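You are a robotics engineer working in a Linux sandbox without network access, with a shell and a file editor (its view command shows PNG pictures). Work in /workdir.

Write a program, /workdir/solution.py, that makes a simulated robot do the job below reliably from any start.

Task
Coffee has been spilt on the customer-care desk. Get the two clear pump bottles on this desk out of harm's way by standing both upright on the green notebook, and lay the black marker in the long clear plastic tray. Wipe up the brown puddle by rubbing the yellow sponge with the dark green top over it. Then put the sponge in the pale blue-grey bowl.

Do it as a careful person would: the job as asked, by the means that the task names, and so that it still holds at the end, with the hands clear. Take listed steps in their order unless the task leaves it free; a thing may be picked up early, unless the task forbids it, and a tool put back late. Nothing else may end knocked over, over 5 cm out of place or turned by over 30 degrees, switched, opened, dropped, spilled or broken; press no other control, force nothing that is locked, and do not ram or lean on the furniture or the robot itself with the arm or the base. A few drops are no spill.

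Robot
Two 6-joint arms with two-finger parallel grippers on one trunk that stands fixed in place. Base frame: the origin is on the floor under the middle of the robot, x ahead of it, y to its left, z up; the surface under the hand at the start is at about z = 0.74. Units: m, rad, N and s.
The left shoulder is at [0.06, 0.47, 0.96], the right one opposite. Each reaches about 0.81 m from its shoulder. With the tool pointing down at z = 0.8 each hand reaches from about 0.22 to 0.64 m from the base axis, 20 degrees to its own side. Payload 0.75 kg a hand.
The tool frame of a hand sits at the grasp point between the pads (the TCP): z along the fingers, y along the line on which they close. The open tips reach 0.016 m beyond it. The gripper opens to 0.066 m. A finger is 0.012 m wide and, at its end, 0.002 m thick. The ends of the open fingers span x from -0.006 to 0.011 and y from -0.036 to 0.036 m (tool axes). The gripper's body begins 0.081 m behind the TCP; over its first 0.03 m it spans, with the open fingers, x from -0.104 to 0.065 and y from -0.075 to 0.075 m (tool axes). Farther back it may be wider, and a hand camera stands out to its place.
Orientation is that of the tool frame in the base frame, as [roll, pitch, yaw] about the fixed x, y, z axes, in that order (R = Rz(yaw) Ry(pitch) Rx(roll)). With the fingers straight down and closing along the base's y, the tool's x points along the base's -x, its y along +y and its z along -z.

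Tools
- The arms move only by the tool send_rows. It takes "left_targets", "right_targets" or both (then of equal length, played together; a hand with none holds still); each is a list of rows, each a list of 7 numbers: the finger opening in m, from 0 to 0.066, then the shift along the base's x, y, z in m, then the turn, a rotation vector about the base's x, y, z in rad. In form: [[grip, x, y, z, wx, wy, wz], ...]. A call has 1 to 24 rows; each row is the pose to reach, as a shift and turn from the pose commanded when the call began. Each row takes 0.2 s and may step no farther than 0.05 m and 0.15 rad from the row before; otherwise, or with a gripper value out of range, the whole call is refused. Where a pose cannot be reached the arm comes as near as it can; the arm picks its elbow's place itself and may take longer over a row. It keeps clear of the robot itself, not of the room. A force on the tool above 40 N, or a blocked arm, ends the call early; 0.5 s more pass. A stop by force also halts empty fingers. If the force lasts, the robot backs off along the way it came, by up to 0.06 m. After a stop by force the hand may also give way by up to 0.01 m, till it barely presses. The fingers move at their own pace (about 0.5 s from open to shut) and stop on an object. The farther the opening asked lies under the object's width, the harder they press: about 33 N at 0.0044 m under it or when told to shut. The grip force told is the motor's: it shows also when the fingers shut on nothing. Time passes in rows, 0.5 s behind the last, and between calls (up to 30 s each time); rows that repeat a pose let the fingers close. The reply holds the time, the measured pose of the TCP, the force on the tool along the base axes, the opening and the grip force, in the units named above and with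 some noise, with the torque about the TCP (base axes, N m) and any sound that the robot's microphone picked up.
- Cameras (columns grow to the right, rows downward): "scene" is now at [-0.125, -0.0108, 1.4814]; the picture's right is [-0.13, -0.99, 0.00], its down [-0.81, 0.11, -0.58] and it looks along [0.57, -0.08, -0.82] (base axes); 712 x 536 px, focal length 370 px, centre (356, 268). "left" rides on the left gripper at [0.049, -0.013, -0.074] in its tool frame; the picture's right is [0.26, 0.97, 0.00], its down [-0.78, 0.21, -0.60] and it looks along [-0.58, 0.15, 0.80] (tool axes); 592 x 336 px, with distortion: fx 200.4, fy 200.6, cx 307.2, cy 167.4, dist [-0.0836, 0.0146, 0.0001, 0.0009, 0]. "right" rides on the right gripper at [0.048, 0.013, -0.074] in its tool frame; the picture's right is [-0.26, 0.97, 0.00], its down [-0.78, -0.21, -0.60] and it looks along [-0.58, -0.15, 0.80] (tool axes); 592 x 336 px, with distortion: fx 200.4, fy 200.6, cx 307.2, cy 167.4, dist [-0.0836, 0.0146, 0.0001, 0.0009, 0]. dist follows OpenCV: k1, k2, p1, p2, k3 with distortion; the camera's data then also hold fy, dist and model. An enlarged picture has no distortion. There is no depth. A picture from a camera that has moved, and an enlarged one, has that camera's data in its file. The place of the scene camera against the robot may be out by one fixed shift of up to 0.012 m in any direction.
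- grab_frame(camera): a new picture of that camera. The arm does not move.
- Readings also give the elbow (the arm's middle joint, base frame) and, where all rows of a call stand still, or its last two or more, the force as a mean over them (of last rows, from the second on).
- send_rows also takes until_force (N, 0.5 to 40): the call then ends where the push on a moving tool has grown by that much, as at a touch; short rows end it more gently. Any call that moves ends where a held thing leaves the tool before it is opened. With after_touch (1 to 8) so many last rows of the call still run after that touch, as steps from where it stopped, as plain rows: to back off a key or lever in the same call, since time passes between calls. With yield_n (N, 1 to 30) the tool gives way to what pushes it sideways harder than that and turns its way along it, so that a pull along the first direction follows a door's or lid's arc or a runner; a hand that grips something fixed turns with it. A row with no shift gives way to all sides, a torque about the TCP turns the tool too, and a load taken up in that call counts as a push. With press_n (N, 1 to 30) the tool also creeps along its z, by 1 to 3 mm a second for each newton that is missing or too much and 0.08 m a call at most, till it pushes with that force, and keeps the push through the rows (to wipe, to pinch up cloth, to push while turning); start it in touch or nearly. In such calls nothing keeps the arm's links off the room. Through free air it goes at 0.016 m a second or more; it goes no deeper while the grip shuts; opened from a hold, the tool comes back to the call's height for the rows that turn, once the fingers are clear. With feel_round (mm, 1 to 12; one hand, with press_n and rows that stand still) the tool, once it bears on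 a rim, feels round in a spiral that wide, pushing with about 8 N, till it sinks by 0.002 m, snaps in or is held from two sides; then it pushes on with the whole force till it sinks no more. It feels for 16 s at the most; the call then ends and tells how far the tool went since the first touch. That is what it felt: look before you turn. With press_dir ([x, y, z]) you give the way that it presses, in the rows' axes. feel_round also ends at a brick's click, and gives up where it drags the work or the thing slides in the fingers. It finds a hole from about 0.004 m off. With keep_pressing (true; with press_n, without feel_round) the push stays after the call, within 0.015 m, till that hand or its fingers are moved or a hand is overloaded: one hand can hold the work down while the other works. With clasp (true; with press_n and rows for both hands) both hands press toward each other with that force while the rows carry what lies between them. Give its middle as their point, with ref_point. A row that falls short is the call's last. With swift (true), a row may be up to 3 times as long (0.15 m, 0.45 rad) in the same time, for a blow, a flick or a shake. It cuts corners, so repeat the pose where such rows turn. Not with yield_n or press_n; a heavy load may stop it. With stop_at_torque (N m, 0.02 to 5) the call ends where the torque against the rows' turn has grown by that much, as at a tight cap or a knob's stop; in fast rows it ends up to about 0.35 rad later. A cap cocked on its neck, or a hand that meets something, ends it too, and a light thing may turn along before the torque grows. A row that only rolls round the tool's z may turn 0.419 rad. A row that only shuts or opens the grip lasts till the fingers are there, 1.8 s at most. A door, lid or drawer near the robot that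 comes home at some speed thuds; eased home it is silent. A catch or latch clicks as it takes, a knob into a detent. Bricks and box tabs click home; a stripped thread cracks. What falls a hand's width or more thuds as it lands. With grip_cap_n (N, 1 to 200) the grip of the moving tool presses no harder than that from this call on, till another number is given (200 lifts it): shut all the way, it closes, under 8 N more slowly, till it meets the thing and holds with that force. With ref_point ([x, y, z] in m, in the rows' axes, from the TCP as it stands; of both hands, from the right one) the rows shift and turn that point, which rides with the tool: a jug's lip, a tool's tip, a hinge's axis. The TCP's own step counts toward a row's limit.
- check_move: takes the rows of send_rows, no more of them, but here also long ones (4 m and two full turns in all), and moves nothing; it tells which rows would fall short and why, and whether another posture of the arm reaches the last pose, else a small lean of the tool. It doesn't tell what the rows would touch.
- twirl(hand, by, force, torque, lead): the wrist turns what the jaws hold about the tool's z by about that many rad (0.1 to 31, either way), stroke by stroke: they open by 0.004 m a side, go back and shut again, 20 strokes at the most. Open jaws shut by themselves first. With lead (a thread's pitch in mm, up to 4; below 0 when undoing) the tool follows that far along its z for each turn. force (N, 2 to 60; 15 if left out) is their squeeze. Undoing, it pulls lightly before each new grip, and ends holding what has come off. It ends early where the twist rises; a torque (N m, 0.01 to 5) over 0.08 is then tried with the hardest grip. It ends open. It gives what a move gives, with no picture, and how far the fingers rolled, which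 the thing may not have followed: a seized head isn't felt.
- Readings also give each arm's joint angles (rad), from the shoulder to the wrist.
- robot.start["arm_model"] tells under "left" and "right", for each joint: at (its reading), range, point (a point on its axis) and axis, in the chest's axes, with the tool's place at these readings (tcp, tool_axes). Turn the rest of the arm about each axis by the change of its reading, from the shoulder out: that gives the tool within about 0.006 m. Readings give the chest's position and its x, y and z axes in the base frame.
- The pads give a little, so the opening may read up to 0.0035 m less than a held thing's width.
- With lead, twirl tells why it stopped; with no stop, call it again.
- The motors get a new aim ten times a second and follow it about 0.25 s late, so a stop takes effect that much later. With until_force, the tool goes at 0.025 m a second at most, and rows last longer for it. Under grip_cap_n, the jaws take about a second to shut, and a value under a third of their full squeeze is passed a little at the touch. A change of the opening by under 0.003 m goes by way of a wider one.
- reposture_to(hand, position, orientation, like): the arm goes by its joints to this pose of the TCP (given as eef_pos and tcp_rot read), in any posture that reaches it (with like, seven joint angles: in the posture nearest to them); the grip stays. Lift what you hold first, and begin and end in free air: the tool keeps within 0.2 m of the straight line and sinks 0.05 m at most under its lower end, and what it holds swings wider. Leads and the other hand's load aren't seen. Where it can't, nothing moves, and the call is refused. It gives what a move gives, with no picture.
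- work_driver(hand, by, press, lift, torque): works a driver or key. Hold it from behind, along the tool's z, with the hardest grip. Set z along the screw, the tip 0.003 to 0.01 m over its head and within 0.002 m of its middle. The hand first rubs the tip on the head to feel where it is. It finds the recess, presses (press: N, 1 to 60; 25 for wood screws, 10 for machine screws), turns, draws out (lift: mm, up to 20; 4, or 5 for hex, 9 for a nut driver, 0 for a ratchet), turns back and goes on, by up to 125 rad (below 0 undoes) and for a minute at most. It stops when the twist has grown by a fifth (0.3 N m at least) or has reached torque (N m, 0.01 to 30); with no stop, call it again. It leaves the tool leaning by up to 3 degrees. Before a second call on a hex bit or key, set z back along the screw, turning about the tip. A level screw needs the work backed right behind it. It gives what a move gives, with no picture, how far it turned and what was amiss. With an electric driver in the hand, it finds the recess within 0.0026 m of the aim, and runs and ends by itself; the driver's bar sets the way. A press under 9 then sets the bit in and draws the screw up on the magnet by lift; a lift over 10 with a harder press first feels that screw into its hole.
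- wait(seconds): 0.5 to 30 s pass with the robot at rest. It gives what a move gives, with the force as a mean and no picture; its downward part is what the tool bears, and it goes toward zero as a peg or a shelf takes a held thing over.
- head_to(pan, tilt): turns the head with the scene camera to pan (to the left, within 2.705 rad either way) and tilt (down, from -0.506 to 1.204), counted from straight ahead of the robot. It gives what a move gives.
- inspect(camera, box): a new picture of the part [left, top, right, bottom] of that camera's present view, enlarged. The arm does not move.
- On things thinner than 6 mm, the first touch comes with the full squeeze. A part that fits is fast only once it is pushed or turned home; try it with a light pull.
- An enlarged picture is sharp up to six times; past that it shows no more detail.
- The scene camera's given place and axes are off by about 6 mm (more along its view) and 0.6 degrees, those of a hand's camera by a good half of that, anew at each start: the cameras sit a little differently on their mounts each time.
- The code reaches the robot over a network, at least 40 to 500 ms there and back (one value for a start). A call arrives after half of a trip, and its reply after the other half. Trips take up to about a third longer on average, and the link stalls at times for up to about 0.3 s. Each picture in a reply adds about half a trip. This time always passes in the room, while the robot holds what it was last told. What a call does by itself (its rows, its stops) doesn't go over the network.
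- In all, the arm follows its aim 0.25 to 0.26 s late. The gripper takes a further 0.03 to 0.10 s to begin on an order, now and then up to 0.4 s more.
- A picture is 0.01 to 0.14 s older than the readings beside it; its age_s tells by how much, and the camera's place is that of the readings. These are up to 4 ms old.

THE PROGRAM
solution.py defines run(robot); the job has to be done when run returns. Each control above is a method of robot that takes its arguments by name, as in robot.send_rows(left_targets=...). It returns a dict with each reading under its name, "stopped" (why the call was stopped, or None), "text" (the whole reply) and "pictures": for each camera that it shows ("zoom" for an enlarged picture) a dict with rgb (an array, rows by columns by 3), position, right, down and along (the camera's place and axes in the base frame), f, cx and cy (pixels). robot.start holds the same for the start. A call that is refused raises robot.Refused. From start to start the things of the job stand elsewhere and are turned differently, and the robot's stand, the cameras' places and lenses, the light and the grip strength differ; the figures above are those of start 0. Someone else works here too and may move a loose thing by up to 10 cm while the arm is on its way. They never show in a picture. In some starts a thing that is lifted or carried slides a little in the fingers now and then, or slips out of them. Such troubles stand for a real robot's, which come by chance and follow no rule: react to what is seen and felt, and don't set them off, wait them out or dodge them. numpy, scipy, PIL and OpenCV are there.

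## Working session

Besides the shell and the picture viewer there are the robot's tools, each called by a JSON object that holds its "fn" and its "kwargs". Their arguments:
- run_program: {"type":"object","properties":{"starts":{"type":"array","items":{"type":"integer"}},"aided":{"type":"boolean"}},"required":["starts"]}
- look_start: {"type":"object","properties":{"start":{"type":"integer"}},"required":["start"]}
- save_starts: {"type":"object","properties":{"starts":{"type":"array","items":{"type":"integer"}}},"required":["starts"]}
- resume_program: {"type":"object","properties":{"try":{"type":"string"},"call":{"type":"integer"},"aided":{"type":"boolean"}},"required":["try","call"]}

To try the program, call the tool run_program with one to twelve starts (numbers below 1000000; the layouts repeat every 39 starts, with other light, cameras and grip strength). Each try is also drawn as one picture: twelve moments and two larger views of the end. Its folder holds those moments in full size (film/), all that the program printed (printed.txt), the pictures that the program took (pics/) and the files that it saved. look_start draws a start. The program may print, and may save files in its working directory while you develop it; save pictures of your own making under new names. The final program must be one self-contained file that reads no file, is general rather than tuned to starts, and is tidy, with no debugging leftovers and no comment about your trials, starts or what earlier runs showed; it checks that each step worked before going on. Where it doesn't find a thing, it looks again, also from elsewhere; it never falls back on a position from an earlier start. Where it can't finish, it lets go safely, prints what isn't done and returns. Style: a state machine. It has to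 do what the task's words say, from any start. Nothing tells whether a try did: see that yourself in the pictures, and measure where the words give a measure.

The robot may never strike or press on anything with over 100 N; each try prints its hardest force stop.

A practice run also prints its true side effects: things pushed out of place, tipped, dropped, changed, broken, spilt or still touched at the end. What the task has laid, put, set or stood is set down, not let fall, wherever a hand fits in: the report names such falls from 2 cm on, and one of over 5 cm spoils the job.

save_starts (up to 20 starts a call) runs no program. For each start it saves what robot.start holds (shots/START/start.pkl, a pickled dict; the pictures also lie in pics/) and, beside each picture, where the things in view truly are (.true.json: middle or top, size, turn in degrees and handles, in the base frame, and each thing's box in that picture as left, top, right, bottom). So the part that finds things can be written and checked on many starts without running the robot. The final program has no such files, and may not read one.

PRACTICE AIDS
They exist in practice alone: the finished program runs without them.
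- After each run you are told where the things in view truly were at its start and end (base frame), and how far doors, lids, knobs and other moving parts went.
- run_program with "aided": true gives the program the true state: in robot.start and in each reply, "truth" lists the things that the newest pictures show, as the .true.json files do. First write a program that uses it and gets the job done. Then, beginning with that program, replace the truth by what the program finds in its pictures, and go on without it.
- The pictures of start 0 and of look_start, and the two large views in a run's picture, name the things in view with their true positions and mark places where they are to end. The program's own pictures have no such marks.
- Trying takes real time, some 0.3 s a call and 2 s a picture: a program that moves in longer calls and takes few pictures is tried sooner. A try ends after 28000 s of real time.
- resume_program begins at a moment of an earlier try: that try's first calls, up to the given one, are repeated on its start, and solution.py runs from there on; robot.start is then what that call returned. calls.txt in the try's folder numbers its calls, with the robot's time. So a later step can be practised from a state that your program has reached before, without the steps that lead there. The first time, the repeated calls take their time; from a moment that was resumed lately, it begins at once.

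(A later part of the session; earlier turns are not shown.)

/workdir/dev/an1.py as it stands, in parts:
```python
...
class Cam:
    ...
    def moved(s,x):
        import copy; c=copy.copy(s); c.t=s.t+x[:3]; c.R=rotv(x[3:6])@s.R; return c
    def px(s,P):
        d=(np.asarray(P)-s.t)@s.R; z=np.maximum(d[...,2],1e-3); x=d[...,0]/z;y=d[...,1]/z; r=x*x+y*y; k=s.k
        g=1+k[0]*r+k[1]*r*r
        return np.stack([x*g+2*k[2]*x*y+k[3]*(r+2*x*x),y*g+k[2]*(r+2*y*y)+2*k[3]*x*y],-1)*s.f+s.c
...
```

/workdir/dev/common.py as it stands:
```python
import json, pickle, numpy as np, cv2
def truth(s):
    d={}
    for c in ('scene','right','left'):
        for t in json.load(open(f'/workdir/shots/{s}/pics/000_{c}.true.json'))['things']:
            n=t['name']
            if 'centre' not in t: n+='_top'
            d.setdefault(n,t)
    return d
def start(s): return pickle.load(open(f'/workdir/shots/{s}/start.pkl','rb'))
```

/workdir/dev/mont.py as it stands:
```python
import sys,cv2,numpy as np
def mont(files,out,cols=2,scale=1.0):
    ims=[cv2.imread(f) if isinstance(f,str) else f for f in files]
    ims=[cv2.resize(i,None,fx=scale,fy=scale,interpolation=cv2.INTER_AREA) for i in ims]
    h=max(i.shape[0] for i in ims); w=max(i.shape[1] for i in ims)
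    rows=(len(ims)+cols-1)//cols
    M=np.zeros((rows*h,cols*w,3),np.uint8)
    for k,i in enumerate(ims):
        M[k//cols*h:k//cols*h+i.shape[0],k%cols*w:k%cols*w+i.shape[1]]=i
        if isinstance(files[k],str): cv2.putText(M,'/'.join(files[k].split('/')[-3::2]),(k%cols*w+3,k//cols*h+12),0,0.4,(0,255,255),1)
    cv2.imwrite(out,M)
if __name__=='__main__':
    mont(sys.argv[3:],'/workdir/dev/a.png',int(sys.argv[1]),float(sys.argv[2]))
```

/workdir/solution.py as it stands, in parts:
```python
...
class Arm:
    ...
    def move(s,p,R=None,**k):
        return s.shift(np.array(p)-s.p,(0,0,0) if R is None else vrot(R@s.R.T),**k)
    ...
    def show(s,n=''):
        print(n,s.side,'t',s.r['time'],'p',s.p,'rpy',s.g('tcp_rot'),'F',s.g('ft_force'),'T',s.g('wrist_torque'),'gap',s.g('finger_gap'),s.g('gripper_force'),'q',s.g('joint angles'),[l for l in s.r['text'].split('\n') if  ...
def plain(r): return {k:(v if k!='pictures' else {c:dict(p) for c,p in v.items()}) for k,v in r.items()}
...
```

```bash
mkdir -p /workdir/dev/src; cd /workdir/dev; cat > src/a_head.py <<'E'
"""Clear the customer-care desk and wipe up the coffee.

A state machine stands both pump bottles on the notebook, lays the marker in
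the tray, wipes the puddle with the sponge and puts the sponge in the bowl.
The head camera finds the things and checks every step; the hand cameras guide
the last centimetres, since the arms' readings are only roughly true.
"""
import copy
from collections import Counter, namedtuple

import cv2
import numpy as np
from scipy.ndimage import map_coordinates
from scipy.optimize import least_squares
from scipy.spatial.transform import Rotation

DESK = 0.74
UP = np.array([0.0, 0.0, 1.0])
OPEN = 0.066
TIP = 0.016                       # the fingertips reach this far beyond the TCP
DOWN = np.pi / 2                  # pitch of a tool that points straight down


class Setback(Exception):
    """A step did not work out; the state machine decides how to go on."""


def turn(vector):
    return cv2.Rodrigues(np.asarray(vector, float))[0]


def turn_vector(matrix):
    return Rotation.from_matrix(matrix).as_rotvec()


def level(angle):
    return np.array([np.cos(angle), np.sin(angle), 0.0])


def bearing(vector):
    return np.arctan2(vector[1], vector[0])


def wrap(angle, period=2 * np.pi):
    return (angle + period / 2) % period - period / 2


def at(place, z):
    return np.array([place[0], place[1], z])


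def apart(a, b):
    return np.hypot(a[0] - b[0], a[1] - b[1])


E
cat > src/b_arm.py <<'E'
# ---------------------------------------------------------------- the arms

Pose = namedtuple("Pose", "place pitch roll")


class Arm:
    """One arm, with the tool kept in the upright plane through its shoulder.

    The joints stick, so each is aimed beyond its goal by a lead that depends
    on its load and direction and is learnt from every free move.
    """

    UPPER, CRANK, FORE, HAND = 0.30585, 0.196, 0.3, 0.1998
    TOOL = np.array([[0.0, 0.0, 1.0], [0.0, 1.0, 0.0], [-1.0, 0.0, 0.0]])
    LEAD = np.array([[-2.5, -8, -8, -10, -6, -8], [2.5, 8, 4, 10, 6, 8]]) * 1e-3
    LEAD_PER_NM = np.array([[0, -2.6, -5, 0, 0, 0], [0, 0, 0, 0, 0, 0]]) * 1e-3

    def __init__(self, robot, side):
        self.robot, self.side = robot, side
        self.outward = 1 if side == "left" else -1
        self.mirror = np.array([-self.outward, 1, 1, -self.outward, 1, -self.outward])
        self.shoulder = np.array([0.06, 0.47 * self.outward, 0.96])
        self.learnt = np.zeros((2, 6))
        self.grip, self.load = OPEN, 0.0
        self.aim = None
        self.read(robot.start)

    def read(self, reply):
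        def value(name):
            return np.array(reply[f"{self.side}_{name}"])
        self.place, self.angles = value("eef_pos"), value("tcp_rot")
        self.axes = Rotation.from_euler("xyz", self.angles).as_matrix()
        self.joints = np.delete(value("joint angles"), 2) * self.mirror
        self.gap = float(value("finger_gap"))
        self.squeeze = float(value("gripper_force"))

    @property
    def pose(self):
        return Pose(self.place, self.joints[[1, 2, 4]].sum() - np.pi / 2, self.joints[5])

    def heading(self, place):
        return bearing(place[:2] - self.shoulder[:2])

    def forward(self, q):
        """Place and axes of the tool at these joint angles."""
        waist = turn([0, 0, q[0]])
        fore = waist @ turn([0, q[1] + q[2] - np.pi / 2, 0])
        axes = fore @ turn([q[3], 0, 0]) @ turn([0, q[4], 0]) @ turn([q[5], 0, 0]) @ self.TOOL
        upper = waist @ [np.sin(q[1] + self.CRANK), 0, np.cos(q[1] + self.CRANK)]
        place = self.shoulder + self.UPPER * upper + self.FORE * fore[:, 0] + self.HAND * axes[:, 2]
        return place, axes

    def wrist(self, place, pitch):
        """How far out from the shoulder, and how far above it, the wrist lies."""
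        return (apart(place, self.shoulder) - self.HAND * np.cos(pitch),
                place[2] - self.shoulder[2] + self.HAND * np.sin(pitch))

    def stretch(self, place, pitch):
        return np.hypot(*self.wrist(place, pitch))

    def inverse(self, pose):
        out, up = self.wrist(pose.place, pose.pitch)
        span = np.hypot(out, up)
        if not 0.15 < span < 0.598:
            raise Setback(f"the {self.side} arm cannot reach there")
        a, b = self.UPPER, self.FORE
        lean = np.arctan2(out, up) - np.arccos((a * a + span * span - b * b) / (2 * a * span))
        bend = np.pi - np.arccos((a * a + b * b - span * span) / (2 * a * b))
        return np.array([self.heading(pose.place), lean - self.CRANK, bend + self.CRANK, 0.0,
                         pose.pitch + np.pi / 2 - lean - bend, pose.roll])

    def leads(self, q):
        """How far beyond its goal each joint is aimed, going down (row 0) and up (row 1)."""
        upper = np.sin(q[1] + self.CRANK)
        fore, hand = np.sin(q[1] + q[2]), np.sin(q[1] + q[2] + q[4])
        torque = np.zeros(6)
        torque[4] = (0.9 + self.load * self.HAND) * hand
        torque[2] = (4.5 + self.load * self.FORE) * fore + torque[4]
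        torque[1] = (7.9 + self.load * self.UPPER) * upper + torque[2]
        return self.LEAD + self.LEAD_PER_NM * torque + self.learnt

    def anchor(self):
        """Command the present pose outright, so that the aim is known."""
        self.aim = self.place.copy(), self.axes.copy()
        try:
            self.read(self.robot.reposture_to(
                hand=self.side, position=self.place.tolist(), orientation=self.angles.tolist(),
                like=np.insert(self.joints * self.mirror, 2, 0.0).tolist()))
        except self.robot.Refused as refusal:
            print(f"The {self.side} arm keeps its aim: {refusal}")

    def play(self, aims, **options):
        """Send tool poses as rows, split so as to keep within a row's limits."""
        poses, last = [], self.aim
        for place, axes in aims:
            shift, twist = place - last[0], turn_vector(axes @ last[1].T)
            parts = int(max(np.linalg.norm(shift) / 0.049, np.linalg.norm(twist) / 0.145)) + 1
            poses += [(last[0] + shift * k / parts, turn(twist * k / parts) @ last[1])
                      for k in range(1, parts + 1)]
            last = poses[-1]
        for first in range(0, len(poses), 20):
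            batch = poses[first:first + 20]
            rows = [np.r_[self.grip, place - self.aim[0], turn_vector(axes @ self.aim[1].T)].tolist()
                    for place, axes in batch]
            reply = self.robot.send_rows(**{f"{self.side}_targets": rows}, **options)
            self.read(reply)
            self.aim = batch[-1]
            if reply["stopped"]:
                self.anchor()
                raise Setback(reply["stopped"])

    def follow(self, path, learn=True):
        """Run through joint angles, then slacken so that the arm stays where it is."""
        start, reached = self.joints, self.joints.copy()
        way, travel = np.zeros(6), np.zeros(6)
        aims = []
        for q in path:
            step = np.where(abs(q - reached) > 0.0015, q - reached, 0.0)
            travel = np.where(step * way < 0, 0.0, travel) + abs(step)
            way = np.where(step != 0, np.sign(step), way)
            low, high = self.leads(q)
            lead = (low + high) / 2 + way * (high - low) / 2
            if not aims:
                aims.append(reached + lead)
            reached = reached + step
            aims.append(reached + lead)
        aims += [aims[-1]] * 2 + [reached + self.leads(reached).mean(0)]
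        self.play([self.forward(q) for q in aims])
        if learn:
            miss = np.clip(reached - self.joints, -0.012, 0.012)
            stuck = abs(self.joints - start) < 0.0015
            for j in np.flatnonzero(way):
                self.learnt[int(way[j] > 0), j] += miss[j] * (1.0 if stuck[j] else 0.6)
            self.learnt = np.clip(self.learnt, -0.025, 0.025)

    def between(self, a, b, step):
        """Poses along the straight way from a to b, without a."""
        count = int(max(np.linalg.norm(b.place - a.place) / step, abs(b.pitch - a.pitch) / (3 * step),
                        abs(b.roll - a.roll) / 0.11)) + 1
        return [Pose(*(u + (v - u) * k / count for u, v in zip(a, b))) for k in range(1, count + 1)]

    def go(self, *poses, step=0.025, learn=True):
        path, last = [], self.pose
        for pose in poses:
            path += self.between(last, pose, step)
            last = pose
        self.follow([self.inverse(pose) for pose in path], learn)

    def settle(self, pose, within=0.002, tries=4, step=0.01):
        """Go to a pose and correct until the reading is near enough."""
        for _ in range(tries):
            self.go(pose, step=step)
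            if np.linalg.norm(self.place - pose.place) < within:
                break

    def jaws(self, opening, **options):
        self.grip = opening
        self.play([self.aim] * 2, **options)


E
cat > e4.py <<'E'
import pickle
def run(robot):
    log=[]
    rs=np.random.RandomState(0)
    A=[Arm(robot,s) for s in ('left','right')]
    for a in A:
        q=a.joints; a.anchor(); print((a.joints-q).round(3))
        a.go(Pose(at(a.place,1.08),DOWN,a.pose.roll),Pose(np.array([.33,.52*a.outward,1.08]),DOWN,0))
    for a in A:
        f=a.follow
        def follow(path,learn=True,a=a,f=f):
            q0=a.joints; L=a.leads(path[-1]); f(path,learn); log.append((a.side,tag,q0,np.array(path),L,a.joints,a.place-a.forward(path[-1])[0],a.learnt.copy()))
        a.follow=follow
        for i in range(10):
            h=rs.uniform(1.0,1.2); pi=np.radians(rs.choice([40,55,70,90,90])); z=rs.uniform(0.88,0.95)
            r=rs.uniform(0.38,0.55)+0.2*np.cos(pi)
            P=Pose(at(a.shoulder+r*level(-a.outward*h),z),pi,rs.uniform(-.5,.5))
            try:
                tag='big'; a.go(P)
                tag='fix'; a.go(P)
                for d in (.02,.006,.003):
                    v=rs.randn(3); P=P._replace(place=P.place+v/np.linalg.norm(v)*d); tag=str(d); a.go(P,step=.01)
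                tag='fix'; a.go(P)
            except Setback as e: print(e,a.stretch(*P[:2]))
        tag='big'; a.go(Pose(np.array([.33,.52*a.outward,1.08]),DOWN,0))
    pickle.dump(log,open('log.pkl','wb'))
E
cat src/a_head.py src/b_arm.py e4.py > ../solution.py
```

```text
(no output)
```

{"fn": "run_program", "kwargs": {"starts": [0,1,20], "aided": true}}

```text
start 0: the program ran to its end; ended at 246 s after 130 calls; force stops 0; side effects: sponge was laid on the spill, not wiped over it; picture: runs/007_start0/film.png
truly, at the start (base frame, m): front sanitizer bottle middle [0.547, 0.009, 0.835], turned 172.0 degrees; notebook middle [0.369, 0.113, 0.746], turned -45.0 degrees; back sanitizer bottle middle [0.643, -0.13, 0.831], turned 67.0 degrees; marker middle [0.48, -0.283, 0.749], turned -180.0 degrees; acrylic pen tray top [0.402, -0.38, 0.743], turned 180.0 degrees; sponge middle [0.285, -0.076, 0.756]; plastic bowl middle [0.342, -0.224, 0.768], turned -165.0 degrees; mug middle [0.59, 0.68, 0.787], turned 20.0 degrees; front sanitizer bottle pump middle [0.55, 0.011, 0.95], slid to -0.0 (shut 0.0, open 0.013); back sanitizer bottle pump middle [0.644, -0.126, 0.942], slid to -0.0 (shut 0.0, open 0.013); acrylic pen tray middle [0.402, -0.38, 0.764], turned 180.0 degrees; marker cap middle [0.479, -0.331, 0.75], turned -180.0 degrees; coaching phone speaker key middle [0.641, 0.781, 0.78], slid to 0.0 (shut 0.0, open 0.002); coaching phone mute key middle [0.659, 0.781, 0.801], slid to 0.0 (shut 0.0, open 0.002); coaching phone hold key middle [0.677, 0.781, 0.823], slid to 0.0 (shut 0.0, open 0.002); coaching phone hash key middle [0.641, 0.815, 0.78], slid to 0.0 (shut 0.0, open 0.002)
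truly, at the end (base frame, m): front sanitizer bottle middle [0.547, 0.009, 0.835], turned 172.0 degrees; notebook middle [0.369, 0.113, 0.746], turned -45.0 degrees; back sanitizer bottle middle [0.643, -0.13, 0.831], turned 67.0 degrees; marker middle [0.48, -0.283, 0.749], turned -180.0 degrees; acrylic pen tray top [0.402, -0.38, 0.743], turned 180.0 degrees; sponge middle [0.285, -0.076, 0.756]; plastic bowl middle [0.342, -0.224, 0.768], turned -165.0 degrees; acrylic pen tray middle [0.402, -0.38, 0.764], turned 180.0 degrees; marker cap middle [0.479, -0.331, 0.75], turned -180.0 degrees; mug middle [0.59, 0.68, 0.787], turned 20.0 degrees; control key middle [0.591, -0.384, 0.754], slid to 0.0 (shut 0.0, open 0.003); ticket card middle [0.57, 0.37, 0.74], turned -87.0 degrees
truly, parts that move: front sanitizer bottle pump slides from 0 (shut) to 13 (open) mm: -0 at the start, -0 to -0 on the way, -0 at the end; back sanitizer bottle pump slides from 0 (shut) to 13 (open) mm: -0 at the start, -0 to -0 on the way, -0 at the end; coaching phone speaker key slides from 0 (shut) to 2 (open) mm: 0 at the start, 0 to 0 on the way, 0 at the end; coaching phone mute key slides from 0 (shut) to 2 (open) mm: 0 at the start, 0 to 0 on the way, 0 at the end; coaching phone hold key slides from 0 (shut) to 2 (open) mm: 0 at the start, 0 to 0 on the way, 0 at the end; coaching phone hash key slides from 0 (shut) to 2 (open) mm: 0 at the start, 0 to 0 on the way, 0 at the end; control key slides from 0 (shut) to 3 (open) mm: 0 at the start, 0 to 0 on the way, 0 at the end; tick key slides from 0 (shut) to 3 (open) mm: 0 at the start, 0 to 0 on the way, 0 at the end
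[0.    0.003 0.    0.    0.    0.   ]
[ 0.001  0.001 -0.002 -0.002  0.     0.   ]

start 1: the program ran to its end; ended at 288 s after 131 calls; force stops 0; side effects: sponge was laid on the spill, not wiped over it; picture: runs/007_start1/film.png
truly, at the start (base frame, m): front sanitizer bottle middle [0.581, 0.067, 0.835], turned 168.0 degrees; notebook middle [0.374, 0.173, 0.746], turned 132.0 degrees; back sanitizer bottle middle [0.634, -0.092, 0.831], turned 42.0 degrees; marker middle [0.53, -0.233, 0.749], turned -180.0 degrees; acrylic pen tray top [0.452, -0.33, 0.743], turned 180.0 degrees; sponge middle [0.37, -0.01, 0.756]; plastic bowl middle [0.384, -0.177, 0.768], turned 39.0 degrees; front sanitizer bottle pump middle [0.585, 0.069, 0.95], slid to -0.0 (shut 0.0, open 0.013); acrylic pen tray middle [0.452, -0.33, 0.764], turned 180.0 degrees; back sanitizer bottle pump middle [0.637, -0.089, 0.942], slid to -0.0 (shut 0.0, open 0.013); marker cap middle [0.529, -0.281, 0.75], turned -180.0 degrees; extension card middle [0.61, 0.26, 0.74], turned -94.0 degrees; control key middle [0.641, -0.334, 0.754], slid to 0.0 (shut 0.0, open 0.003); shift key middle [0.659, -0.324, 0.755], slid to 0.0 (shut 0.0, open 0.003); caps key middle [0.666, -0.306, 0.756], slid to 0.0 (shut 0.0, open 0.003)
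truly, at the end (base frame, m): front sanitizer bottle middle [0.581, 0.067, 0.835], turned 168.0 degrees; notebook middle [0.374, 0.173, 0.746], turned 132.0 degrees; back sanitizer bottle middle [0.634, -0.092, 0.831], turned 42.0 degrees; marker middle [0.53, -0.233, 0.749], turned -180.0 degrees; acrylic pen tray top [0.452, -0.33, 0.743], turned 180.0 degrees; sponge middle [0.37, -0.01, 0.756]; plastic bowl middle [0.384, -0.177, 0.768], turned 39.0 degrees; acrylic pen tray middle [0.452, -0.33, 0.764], turned 180.0 degrees
truly, parts that move: front sanitizer bottle pump slides from 0 (shut) to 13 (open) mm: -0 at the start, -0 to -0 on the way, -0 at the end; back sanitizer bottle pump slides from 0 (shut) to 13 (open) mm: -0 at the start, -0 to -0 on the way, -0 at the end; control key slides from 0 (shut) to 3 (open) mm: 0 at the start, 0 to 0 on the way, 0 at the end; shift key slides from 0 (shut) to 3 (open) mm: 0 at the start, 0 to 0 on the way, 0 at the end; caps key slides from 0 (shut) to 3 (open) mm: 0 at the start, 0 to 0 on the way, 0 at the end; tick key slides from 0 (shut) to 3 (open) mm: 0 at the start, 0 to 0 on the way, 0 at the end; escape key slides from 0 (shut) to 3 (open) mm: 0 at the start, 0 to 0 on the way, 0 at the end; tab key slides from 0 (shut) to 3 (open) mm: 0 at the start, 0 to 0 on the way, 0 at the end
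[0.    0.004 0.    0.    0.    0.   ]
[0.    0.002 0.    0.    0.    0.   ]

start 20: the program ran to its end; ended at 292 s after 130 calls; force stops 0; side effects: sponge was laid on the spill, not wiped over it; picture: runs/007_start20/film.png
truly, at the start (base frame, m): front sanitizer bottle middle [0.581, -0.042, 0.835], turned 26.0 degrees; notebook middle [0.388, 0.156, 0.746], turned -123.0 degrees; back sanitizer bottle middle [0.664, -0.138, 0.831], turned -14.0 degrees; marker middle [0.53, -0.333, 0.749], turned -180.0 degrees; acrylic pen tray top [0.452, -0.43, 0.743], turned 180.0 degrees; sponge middle [0.367, -0.094, 0.756]; plastic bowl middle [0.396, -0.278, 0.768], turned 98.0 degrees; mug middle [0.64, 0.63, 0.787], turned 20.0 degrees; acrylic pen tray middle [0.452, -0.43, 0.764], turned 180.0 degrees; front sanitizer bottle pump middle [0.58, -0.046, 0.95], slid to -0.0 (shut 0.0, open 0.013); back sanitizer bottle pump middle [0.668, -0.139, 0.942], slid to -0.0 (shut 0.0, open 0.013); marker cap middle [0.529, -0.381, 0.75], turned -180.0 degrees; coaching phone speaker key middle [0.691, 0.731, 0.78], slid to 0.0 (shut 0.0, open 0.002); coaching phone mute key middle [0.709, 0.731, 0.801], slid to 0.0 (shut 0.0, open 0.002); coaching phone hash key middle [0.691, 0.765, 0.78], slid to 0.0 (shut 0.0, open 0.002); coaching phone hold key middle [0.727, 0.731, 0.823], slid to 0.0 (shut 0.0, open 0.002)
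truly, at the end (base frame, m): front sanitizer bottle middle [0.581, -0.042, 0.835], turned 26.0 degrees; notebook middle [0.388, 0.156, 0.746], turned -123.0 degrees; back sanitizer bottle middle [0.664, -0.138, 0.831], turned -14.0 degrees; marker middle [0.53, -0.333, 0.749], turned -180.0 degrees; acrylic pen tray top [0.452, -0.43, 0.743], turned 180.0 degrees; sponge middle [0.367, -0.094, 0.756]; plastic bowl middle [0.396, -0.278, 0.768], turned 98.0 degrees; acrylic pen tray middle [0.452, -0.43, 0.764], turned 180.0 degrees; marker cap middle [0.529, -0.381, 0.75], turned -180.0 degrees; mug middle [0.64, 0.63, 0.787], turned 20.0 degrees
truly, parts that move: front sanitizer bottle pump slides from 0 (shut) to 13 (open) mm: -0 at the start, -0 to -0 on the way, -0 at the end; back sanitizer bottle pump slides from 0 (shut) to 13 (open) mm: -0 at the start, -0 to -0 on the way, -0 at the end; coaching phone speaker key slides from 0 (shut) to 2 (open) mm: 0 at the start, 0 to 0 on the way, 0 at the end; coaching phone mute key slides from 0 (shut) to 2 (open) mm: 0 at the start, 0 to 0 on the way, 0 at the end; coaching phone hash key slides from 0 (shut) to 2 (open) mm: 0 at the start, 0 to 0 on the way, 0 at the end; coaching phone hold key slides from 0 (shut) to 2 (open) mm: 0 at the start, 0 to 0 on the way, 0 at the end; control key slides from 0 (shut) to 3 (open) mm: 0 at the start, 0 to 0 on the way, 0 at the end; caps key slides from 0 (shut) to 3 (open) mm: 0 at the start, 0 to 0 on the way, 0 at the end
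[ 0.     0.002  0.    -0.002  0.     0.002]
[ 0.     0.002  0.002  0.    -0.002  0.002]
```

```bash
cd /workdir/dev; cat > an6.py <<'E'
import pickle,sys
exec(open('src/a_head.py').read()+open('src/b_arm.py').read())
np.set_printoptions(precision=1,suppress=True,linewidth=200)
def tq(q):
    u=np.sin(q[1]+.196); f=np.sin(q[1]+q[2]); h=np.sin(q[1]+q[2]+q[4]); t=np.zeros(6); t[4]=.9*h;t[2]=4.5*f+t[4];t[1]=7.9*u+t[2]; return t
for run in sys.argv[1:]:
    log=pickle.load(open(f'../runs/{run}/log.pkl','rb')); print(run)
    for tag in ('big','fix','0.02','0.006','0.003'):
        e=np.array([l[6]@turn([0,0,l[5][0]]) for l in log if l[1]==tag])*1000; print(' ',tag,'mean',e.mean(0),'sd',e.std(0),'max',abs(e).max(0))
    for side in ('left','right'):
        s=side[0]
        for j in (0,1,2,4,5):
            for sg in (-1,1):
                D=[]
                for l in log:
                    if l[0]!=side: continue
                    p=np.vstack([l[2],l[3]])
                    if (p[-1,j]-p[-2,j])*sg>.0015 and (l[5][j]-l[2][j])*sg>.003: D.append((tq(p[-1])[j],(l[4][int(sg>0),j]+p[-1,j]-l[5][j])*1000,abs(p[-1,j]-p[-2,j])*1000))
                D=np.array(D)
                if len(D)<4: continue
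                if j in(1,2):
                    A=np.c_[np.ones(len(D)),D[:,0],np.minimum(D[:,2],40)]; c=np.linalg.lstsq(A,D[:,1],rcond=None)[0]; s+=f' | j{j}{sg:+d} {c} sd{np.std(A@c-D[:,1]):.1f}'
                else: s+=f' | j{j}{sg:+d} {D[:,1].mean():.1f}({D[:,1].std():.1f})'
        print(s, 'q4',np.array([l[5][3] for l in log if l[0]==side]).mean().round(4))
E
python3 an6.py 007_start0 007_start1 007_start20
```

```text
007_start0
  big mean [-0.3  0.5  0.4] sd [1.2 1.1 1.7] max [3.1 2.8 3.1]
  fix mean [ 0.3 -0.1 -0.2] sd [0.8 0.6 1.5] max [2.8 1.4 5.3]
  0.02 mean [0.3 0.  0. ] sd [1.1 0.9 1.5] max [2.7 2.1 2.9]
  0.006 mean [-0.  -0.2 -0.3] sd [1.  0.6 2.2] max [1.9 1.5 7.2]
  0.003 mean [ 0.   0.1 -0.2] sd [0.6 0.7 1.5] max [1.6 2.2 4.9]
l | j0-1 -2.1(1.5) | j0+1 2.8(2.0) | j1-1 [-12.1  -3.2  -0.1] sd2.1 | j1+1 [ 2.9 -1.1  0.1] sd2.4 | j2-1 [-5.5 -1.6 -0. ] sd3.9 | j2+1 [-47.1  10.7   0. ] sd3.8 | j4-1 -5.6(4.4) | j4+1 0.3(3.3) | j5-1 -10.0(15.6) | j5+1 4.1(12.4) q4 -0.0005
r | j0-1 -2.6(1.2) | j0+1 1.6(0.9) | j1-1 [14.1 -6.5  0. ] sd2.9 | j1+1 [ 4.7 -1.1  0.1] sd2.2 | j2-1 [-39.6   6.1  -0.1] sd2.4 | j2+1 [-103.3   23.5    0.1] sd4.1 | j4-1 -7.0(3.5) | j4+1 0.6(4.1) | j5-1 -1.2(3.8) | j5+1 1.4(3.5) q4 -0.0
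007_start1
  big mean [ 0.   0.  -0.3] sd [1.3 1.8 1.8] max [2.8 5.8 4.8]
  fix mean [0.3 0.1 0.4] sd [0.9 0.7 2. ] max [2.7 2.2 7.5]
  0.02 mean [-0.3  0.2 -0.7] sd [1.1 1.2 2.6] max [2.7 2.5 9.5]
  0.006 mean [-0.2 -0.2 -1. ] sd [1.  0.9 1.7] max [2.2 2.8 5.2]
  0.003 mean [ 0.1 -0.3 -0.4] sd [0.8 1.  1.4] max [2.3 2.  2.7]
l | j0-1 -2.1(2.0) | j0+1 2.4(2.3) | j1-1 [-21.4  -2.7  -0. ] sd4.2 | j1+1 [-5.7 -0.1  0.1] sd2.0 | j2-1 [22.7 -7.1 -0.2] sd3.7 | j2+1 [ 62.8 -13.8   0.1] sd4.8 | j4-1 -4.7(3.0) | j4+1 -0.3(3.3) | j5-1 -15.5(28.5) | j5+1 4.6(16.1) q4 -0.0057
r | j0-1 -2.8(1.5) | j0+1 1.4(1.8) | j1-1 [-13.8  -2.8  -0.1] sd2.9 | j1+1 [ 0.8 -0.8  0.1] sd2.5 | j2-1 [25.6 -8.2 -0.1] sd4.7 | j2+1 [-13.5   3.3   0. ] sd3.8 | j4-1 -4.6(4.4) | j4+1 -0.5(3.5) | j5-1 -3.2(4.1) | j5+1 3.7(2.9) q4 0.0
007_start20
  big mean [0.4 0.6 0.1] sd [1.  1.1 1.4] max [2.4 3.3 4. ]
  fix mean [ 0.  -0.1 -0.5] sd [1.  0.7 1.9] max [3.8 1.6 6.2]
  0.02 mean [-0.  -0.1 -0.2] sd [0.9 0.9 1.6] max [2.2 1.7 5.3]
  0.006 mean [ 0.4 -0.2  0.4] sd [0.8 0.7 1.4] max [2.  1.7 3.6]
  0.003 mean [0.3 0.  0.1] sd [0.6 0.6 1.1] max [1.3 1.3 2.2]
l | j0-1 -2.5(1.3) | j0+1 2.1(0.7) | j1-1 [-12.1  -3.3  -0.1] sd1.9 | j1+1 [-4.1 -0.4  0.1] sd2.0 | j2-1 [ 1.  -2.2 -0.1] sd2.6 | j2+1 [-11.7   2.1   0.1] sd2.6 | j4-1 -4.6(2.9) | j4+1 0.6(4.0) | j5-1 -16.1(31.5) | j5+1 5.6(13.5) q4 -0.0041
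r | j0-1 -2.2(1.5) | j0+1 2.6(1.4) | j1-1 [-10.3  -3.8  -0. ] sd1.6 | j1+1 [ 0.7 -0.7  0. ] sd1.8 | j2-1 [ 45.4 -13.1   0.1] sd3.2 | j2+1 [-11.2   3.    0. ] sd3.6 | j4-1 -5.7(2.6) | j4+1 0.1(3.0) | j5-1 -2.2(3.9) | j5+1 5.9(2.9) q4 0.0
```

```bash
cd /workdir/dev; cat > an7.py <<'E'
from boxcal import *
from mont import mont
def grid(c,p,R,plane,val,ra,rb,s=5000):
    A,B=np.meshgrid(np.arange(*ra,1/s),np.arange(*rb,1/s))
    P=np.stack([A,val+0*A,B],-1) if plane=='y' else np.stack([val+0*A,A,B],-1)
    u=c.px(P@R.T+p).astype(np.float32); im=cv2.remap(c.rgb[...,::-1],u[...,0],u[...,1],cv2.INTER_CUBIC); im=(255*(im/255.)**.5).astype(np.uint8)
    for a in np.arange(ra[0],ra[1],.01):
        for b in np.arange(rb[0],rb[1],.01): cv2.circle(im,(round((a-ra[0])*s),round((b-rb[0])*s)),1,(0,0,255) if abs(a)>1e-6 and abs(b)>1e-6 else (255,255,0),-1)
    return im
log=pickle.load(open('../runs/004_start0/log.pkl','rb')); P=[l for l in log if l[0]=='pose']; x5=np.load('x005.npy')
def pr(rd,s): return np.array(rd[s+'_eef_pos']),Rot.from_euler('xyz',rd[s+'_tcp_rot']).as_matrix()
l=P[3]; ims=[grid(Cam(l[3]['pictures']['left']),*pr(l[2],'left'),'y',.033,(-.05,.04),(-.09,.03))]
l=P[9]; ims.append(grid(Cam(l[4]['pictures']['zoom']).moved(x5),*pr(l[2],'right'),'x',0,(-.09,.09),(-.09,.03)))
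a=np.hstack(ims)
log=pickle.load(open('../runs/005_start0/log.pkl','rb')); l=[l for l in log if l[0]=='grip'][1]
b=grid(Cam(l[2]['pictures']['zoom']).moved(x5),*pr(l[1],'right'),'x',0,(-.09,.09),(-.09,.03))
p,R=pr(l[1],'right'); v=p-Cam(l[2]['pictures']['zoom']).t; print(v@R/np.linalg.norm(v))
l=P[12]; mont([a,np.hstack([grid(Cam(l[3]['pictures']['right']),*pr(l[2],'right'),'y',-.033,(-.05,.04),(-.09,.03)),b])],'a.png',1)
E
python3 an7.py
```

```text
[0.6 0.1 0.8]
```

View /workdir/dev/a.png

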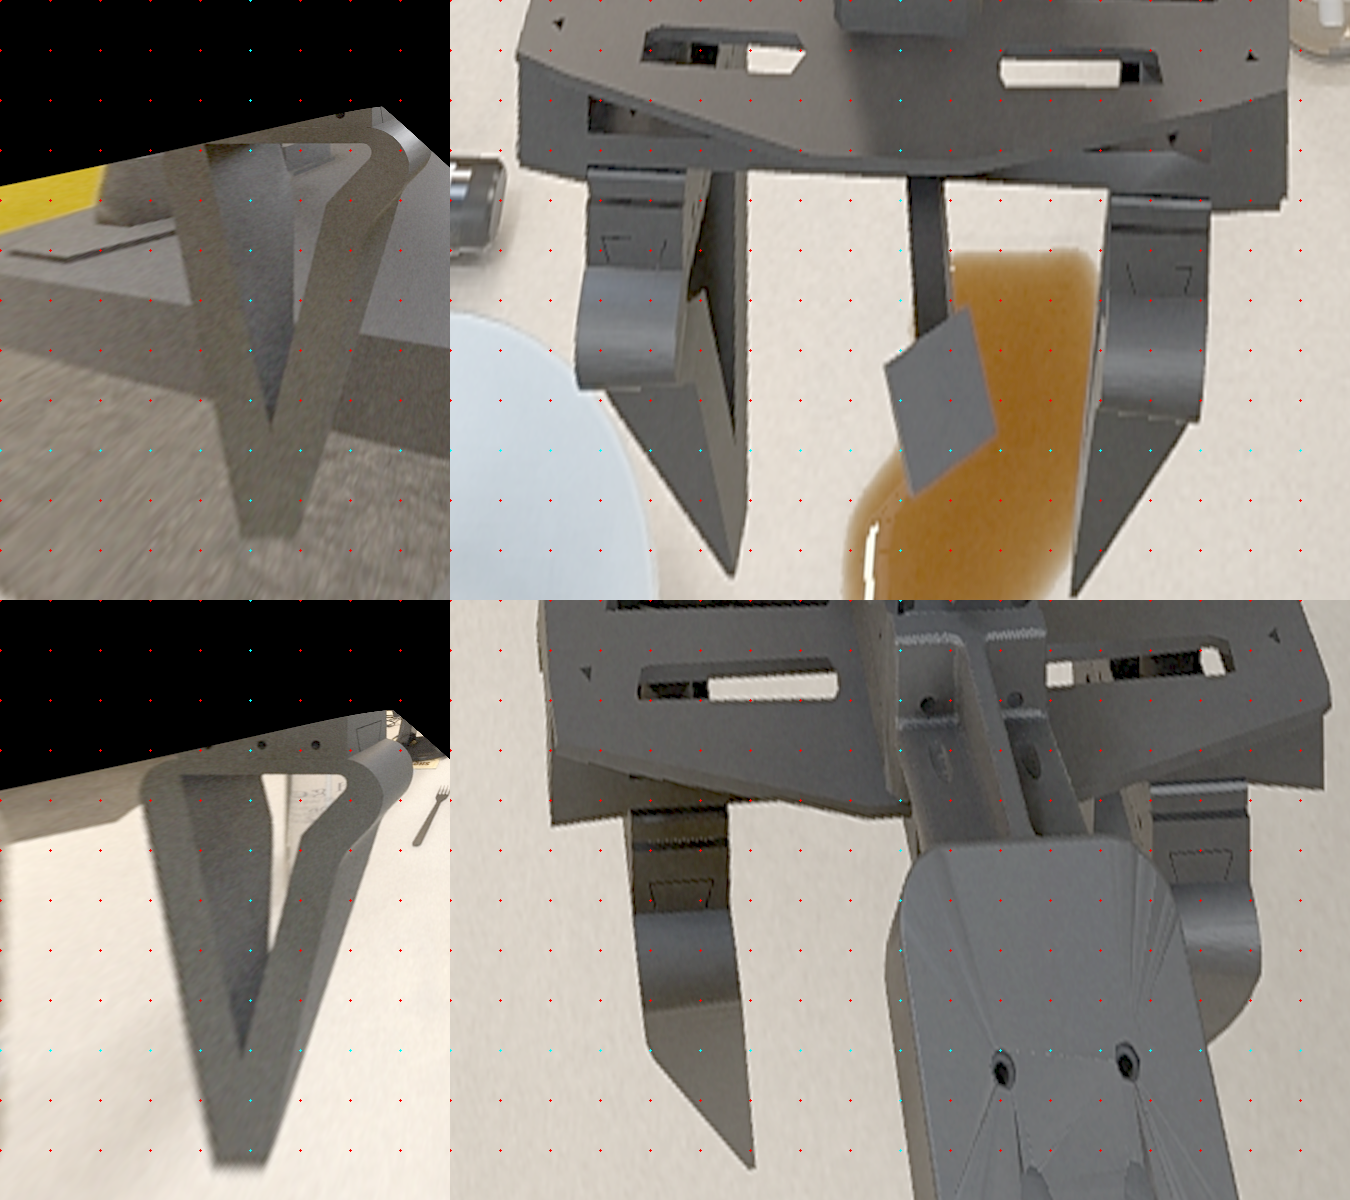

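```bash
cd /workdir/dev; python3 - <<'E'
s=open('src/b_arm.py').read()
s=s.replace("[[-2.5, -8, -8, -10, -6, -8], [2.5, 8, 4, 10, 6, 8]]","[[-2.3, -11, 0, 0, -5.5, -3], [2.3, 1, 1, 0, 0.5, 3]]")
s=s.replace("[[0, -2.6, -5, 0, 0, 0], [0, 0, 0, 0, 0, 0]]","[[0, -3.5, -3, 0, 0, 0], [0, -0.7, 0, 0, 0, 0]]")
s=s.replace("""        self.joints = np.delete(value("joint angles"), 2) * self.mirror
""","""        self.posture = value("joint angles")
        q = np.delete(self.posture, 2) * self.mirror
        self.joints = np.r_[q[:3], 0.0, q[4], q[5] + q[3] * np.cos(q[4])]
""")
s=s.replace("like=np.insert(self.joints * self.mirror, 2, 0.0).tolist()","like=self.posture.tolist()")
s=s.replace("for j in np.flatnonzero(way):","for j in np.flatnonzero(way[:5]):").replace("(1.0 if stuck[j] else 0.6)","(1.0 if stuck[j] else 0.4)")
s=s.replace("""        way, travel = np.zeros(6), np.zeros(6)
""","""        way = np.zeros(6)
""").replace("""            travel = np.where(step * way < 0, 0.0, travel) + abs(step)
""","")
open('src/b_arm.py','w').write(s)
E
cat > ehelp.py <<'E'
import pickle
np.set_printoptions(precision=4,suppress=True,linewidth=200)
LOG=[]; OUT=open('out.txt','w',buffering=1)
class Spy:
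    def __init__(s,r): s.r=r; s.start=r.start; s.Refused=r.Refused; s.T={}; s.last=r.start; s.note(r.start)
    def note(s,x):
        for t in x.get('truth',[]):
            if 'centre' in t: s.T[t['name']]=t
        if 'time' in x: s.last=x
    def __getattr__(s,n):
        def f(**k):
            x=getattr(s.r,n)(**k); s.note(x); return x
        return f
def say(*a): print(*a,file=OUT)
def show(a,n):
    r=a.robot.last; say(n,'p',a.place,'pitch %.1f'%np.degrees(a.pose.pitch),'q4 %.3f'%a.posture[4],'F',r[a.side+'_ft_force'],'gap',a.gap,a.squeeze,[l for l in r['text'].split('\n') if not l.startswith(('left','right','chest','head','time'))])
def zoom(robot,p,tag,k=4):
    c=robot.sc; d=np.asarray(p,float)-c['position']; z=d@c['along']; u,v=c['cx']+c['f']*(d@c['right'])/z,c['cy']+c['f']*(d@c['down'])/z; w,h=356/k,268/k
    r=robot.inspect(camera='scene',box=[int(u-w),int(v-h),int(u+w),int(v+h)]); LOG.append((tag,'scene',dict(r['pictures']['zoom']),dict(robot.T)))
def hand(a,tag):
    r=a.robot.grab_frame(camera=a.side); LOG.append((tag,a.side,dict(r['pictures'][a.side]),dict(a.robot.T),a.place,a.axes))
def begin(robot):
    robot=Spy(robot); A=[Arm(robot,s) for s in ('left','right')]
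    for a in A:
        a.anchor(); a.go(Pose(at(a.place,1.08),DOWN,a.pose.roll),Pose(np.array([.33,.52*a.outward,1.08]),DOWN,0))
    robot.head_to(pan=0,tilt=0.8); robot.sc=robot.grab_frame(camera='scene')['pictures']['scene']
    return robot,A
E
cat > e5.py <<'E'
def run(robot):
    robot,A=begin(robot); a=A[1]; T=robot.T
    try: job(robot,a,T)
    finally: pickle.dump(LOG,open('log.pkl','wb'))
def job(robot,a,T):
    nb=T['notebook']; ax=level(np.radians(nb['yaw']+90)); nb=np.array(nb['centre'])
    if ax@(nb-a.shoulder)<0: ax=-ax
    for name,z,sg,pitch in (('front sanitizer bottle',.9135,1,35),('back sanitizer bottle',.9055,-1,40)):
        pitch=np.radians(pitch); c=at(T[name]['centre'],z); out=level(a.heading(c)); P=lambda p:Pose(p,pitch,0)
        a.go(P(c-out*.09+UP*.08),P(c-out*.07+UP*.01)); hand(a,'far'); a.settle(P(c-out*.035)); hand(a,'near'); a.settle(P(c)); hand(a,'at'); show(a,'at')
        a.jaws(0.0); show(a,'shut'); hand(a,'shut'); zoom(robot,c-UP*.06,'shut'); say(T[name])
        a.load=3; a.go(P(c+UP*.04),step=.008); show(a,'lift'); a.go(P(c+UP*.04),step=.008); show(a,'lift'); say(a.learnt); zoom(robot,c-UP*.04,'lift'); say(T[name])
        g=at(nb+ax*sg*.047,z+.012); a.go(P(g+UP*.028),step=.015); show(a,'carried'); hand(a,'carried'); zoom(robot,g-UP*.06,'carried'); say(T[name])
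        for dz in (.012,.006,0,-.006): a.go(P(g+UP*dz),step=.005,learn=False); show(a,f'down{dz}')
        a.load=0; a.go(a.pose,learn=False); a.jaws(OPEN); show(a,'open'); zoom(robot,g-UP*.06,'open'); say(T[name])
        out=level(a.heading(g)); a.go(P(g-out*.06+UP*.02),P(g-out*.07+UP*.12),step=.015)
    m=np.array(T['marker']['centre'])+[0,-.005,0]; P=lambda p,h:Pose(p,DOWN,wrap(a.heading(p)-h,np.pi))
    a.grip=.04; a.go(P(at(m,1.0),np.pi/2),P(at(m,.83),np.pi/2)); hand(a,'mfar'); a.settle(P(at(m,.785),np.pi/2)); hand(a,'mnear'); a.settle(P(at(m,.7595),np.pi/2)); a.jaws(0.0); show(a,'mshut')
    a.go(P(at(m,.84),np.pi/2),step=.01); t=np.array(T['acrylic pen tray']['centre']); a.go(P(at(t,.84),0)); a.settle(P(at(t,.82),0)); hand(a,'tray'); zoom(robot,at(t,.8),'tray'); say(T['marker'])
    for z in (.79,.782,.776,.770,.764): a.go(P(at(t,z),0),step=.005,learn=False); show(a,f'tray{z}')
    zoom(robot,at(t,.8),'tray2'); say(T['marker'],T['acrylic pen tray']); a.go(a.pose,learn=False)
    a.jaws(.021); show(a,'open'); a.go(P(at(t,.88),0),step=.01); zoom(robot,at(t,.8),'tray3'); say(T['marker'],T['acrylic pen tray'])
    s=T['sponge']; k=np.array(s['corners']); d=max(k[1]-k[0],k[2]-k[1],key=lambda d:np.hypot(*d[:2])); h=bearing(d); s=np.array(s['centre'])
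    a.grip=OPEN; a.go(P(at(s,.88),h)); a.settle(P(at(s,.83),h)); hand(a,'sfar'); a.settle(P(at(s,.797),h),.001); hand(a,'snear')
    a.go(P(at(s,.768),h),step=.005,learn=False); show(a,'sdown'); hand(a,'sat'); zoom(robot,at(s,.8),'sat'); say(T['sponge'])
    for g in (.056,.05,.044): a.jaws(g); show(a,f'sq{g}')
    hand(a,'sshut'); a.go(P(at(s,.81),h),step=.01); zoom(robot,at(s,.8),'slift'); say(T['sponge'])
    p=np.array([.43,-.08,0]); a.go(P(at(p,.81),h))
    for z in (.775,.77,.765,.76,.755): a.go(P(at(p,z),h),step=.005,learn=False); show(a,f'press{z}')
    zoom(robot,at(p,.78),'press'); say(T['sponge'])
    for d in ([.03,0,0],[-.03,0,0],[0,0,0],[0,.025,0],[0,-.025,0],[0,0,0]): a.go(P(at(p+d,.758),h),step=.008,learn=False); show(a,f'rub{d}')
    a.go(P(at(p,.85),h),step=.01); b=np.array(T['plastic bowl']['centre']); a.go(P(at(b,.85),h)); hand(a,'bowl'); zoom(robot,at(p,.78),'wiped'); say(T['sponge'])
    for z in (.79,.78,.774,.768): a.go(P(at(b,z),h),step=.007,learn=False); show(a,f'bowl{z}')
    a.go(a.pose,learn=False); a.jaws(OPEN); a.go(P(at(b,.9),h),step=.01); zoom(robot,at(b,.78),'end'); say(T['sponge'])
E
cat src/a_head.py src/b_arm.py ehelp.py e5.py > ../solution.py
```

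```text
(no output)
```

{"fn": "run_program", "kwargs": {"starts": [0], "aided": true}}

```text
start 0: the program crashed; ended at 145 s after 88 calls; force stops 1, the hardest at 40 N; side effects: acrylic tray was pushed out of place; acrylic tray is still touched; sponge was laid on the spill, not wiped over it; picture: runs/008_start0/film.png
truly, at the start (base frame, m): front sanitizer bottle middle [0.547, 0.009, 0.835], turned 172.0 degrees; notebook middle [0.369, 0.113, 0.746], turned -45.0 degrees; back sanitizer bottle middle [0.643, -0.13, 0.831], turned 67.0 degrees; marker middle [0.48, -0.283, 0.749], turned -180.0 degrees; acrylic pen tray top [0.402, -0.38, 0.743], turned 180.0 degrees; sponge middle [0.285, -0.076, 0.756]; plastic bowl middle [0.342, -0.224, 0.768], turned -165.0 degrees; mug middle [0.59, 0.68, 0.787], turned 20.0 degrees; front sanitizer bottle pump middle [0.55, 0.011, 0.95], slid to -0.0 (shut 0.0, open 0.013); back sanitizer bottle pump middle [0.644, -0.126, 0.942], slid to -0.0 (shut 0.0, open 0.013); acrylic pen tray middle [0.402, -0.38, 0.764], turned 180.0 degrees; marker cap middle [0.479, -0.331, 0.75], turned -180.0 degrees; coaching phone speaker key middle [0.641, 0.781, 0.78], slid to 0.0 (shut 0.0, open 0.002); coaching phone mute key middle [0.659, 0.781, 0.801], slid to 0.0 (shut 0.0, open 0.002); coaching phone hold key middle [0.677, 0.781, 0.823], slid to 0.0 (shut 0.0, open 0.002); coaching phone hash key middle [0.641, 0.815, 0.78], slid to 0.0 (shut 0.0, open 0.002)
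truly, at the end (base frame, m): front sanitizer bottle middle [0.4, 0.146, 0.848], turned -171.0 degrees; notebook middle [0.369, 0.113, 0.746], turned -45.0 degrees; back sanitizer bottle middle [0.337, 0.073, 0.844], turned 99.0 degrees; marker middle [0.325, -0.075, 0.777], turned 94.0 degrees; acrylic pen tray top [0.274, -0.069, 0.79], turned 170.0 degrees; sponge middle [0.286, -0.074, 0.76]; plastic bowl middle [0.342, -0.224, 0.768], turned -165.0 degrees; acrylic pen tray middle [0.283, -0.07, 0.809], turned 170.0 degrees; marker cap middle [0.282, -0.07, 0.798], turned 94.0 degrees; back sanitizer bottle pump middle [0.336, 0.077, 0.955], slid to -0.0 (shut 0.0, open 0.013); front sanitizer bottle pump middle [0.403, 0.149, 0.963], slid to -0.0 (shut 0.0, open 0.013); extension card middle [0.56, 0.21, 0.74], turned -94.0 degrees; mug middle [0.59, 0.68, 0.787], turned 20.0 degrees; escape key middle [0.644, -0.302, 0.759], slid to 0.0 (shut 0.0, open 0.003); tick key middle [0.632, -0.32, 0.758], slid to 0.0 (shut 0.0, open 0.003); tab key middle [0.625, -0.339, 0.757], slid to 0.0 (shut 0.0, open 0.003)
truly, parts that move: front sanitizer bottle pump slides from 0 (shut) to 13 (open) mm: -0 at the start, -0 to -0 on the way, -0 at the end; back sanitizer bottle pump slides from 0 (shut) to 13 (open) mm: -0 at the start, -0 to -0 on the way, -0 at the end; coaching phone speaker key slides from 0 (shut) to 2 (open) mm: 0 at the start, 0 to 0 on the way, 0 at the end; coaching phone mute key slides from 0 (shut) to 2 (open) mm: 0 at the start, 0 to 0 on the way, 0 at the end; coaching phone hold key slides from 0 (shut) to 2 (open) mm: 0 at the start, 0 to 0 on the way, 0 at the end; coaching phone hash key slides from 0 (shut) to 2 (open) mm: 0 at the start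, 0 to 0 on the way, 0 at the end; control key slides from 0 (shut) to 3 (open) mm: 0 at the start, 0 to 0 on the way, 0 at the end; tick key slides from 0 (shut) to 3 (open) mm: 0 at the start, 0 to 0 on the way, 0 at the end
Traceback (most recent call last):
  File "solution.py", line 246, in run
    try: job(robot,a,T)
         ~~~^^^^^^^^^^^
  File "solution.py", line 267, in job
    a.grip=OPEN; a.go(P(at(s,.88),h)); a.settle(P(at(s,.83),h)); hand(a,'sfar'); a.settle(P(at(s,.797),h),.001); hand(a,'snear')
                                                                                 ~~~~~~~~^^^^^^^^^^^^^^^^^^^^^^
  File "solution.py", line 208, in settle
    self.go(pose, step=step)
    ~~~~~~~^^^^^^^^^^^^^^^^^
  File "solution.py", line 203, in go
    self.follow([self.inverse(pose) for pose in path], learn)
    ~~~~~~~~~~~^^^^^^^^^^^^^^^^^^^^^^^^^^^^^^^^^^^^^^^^^^^^^^
  File "solution.py", line 184, in follow
    self.play([self.forward(q) for q in aims])
    ~~~~~~~~~^^^^^^^^^^^^^^^^^^^^^^^^^^^^^^^^^
  File "solution.py", line 167, in play
    raise Setback(reply["stopped"])
<run_path>.Setback: stopped in row 7 (right hand): the force on the tool passed its limit at 40 N (the readings are from after the stop); the commanded pose is now the measured one
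```

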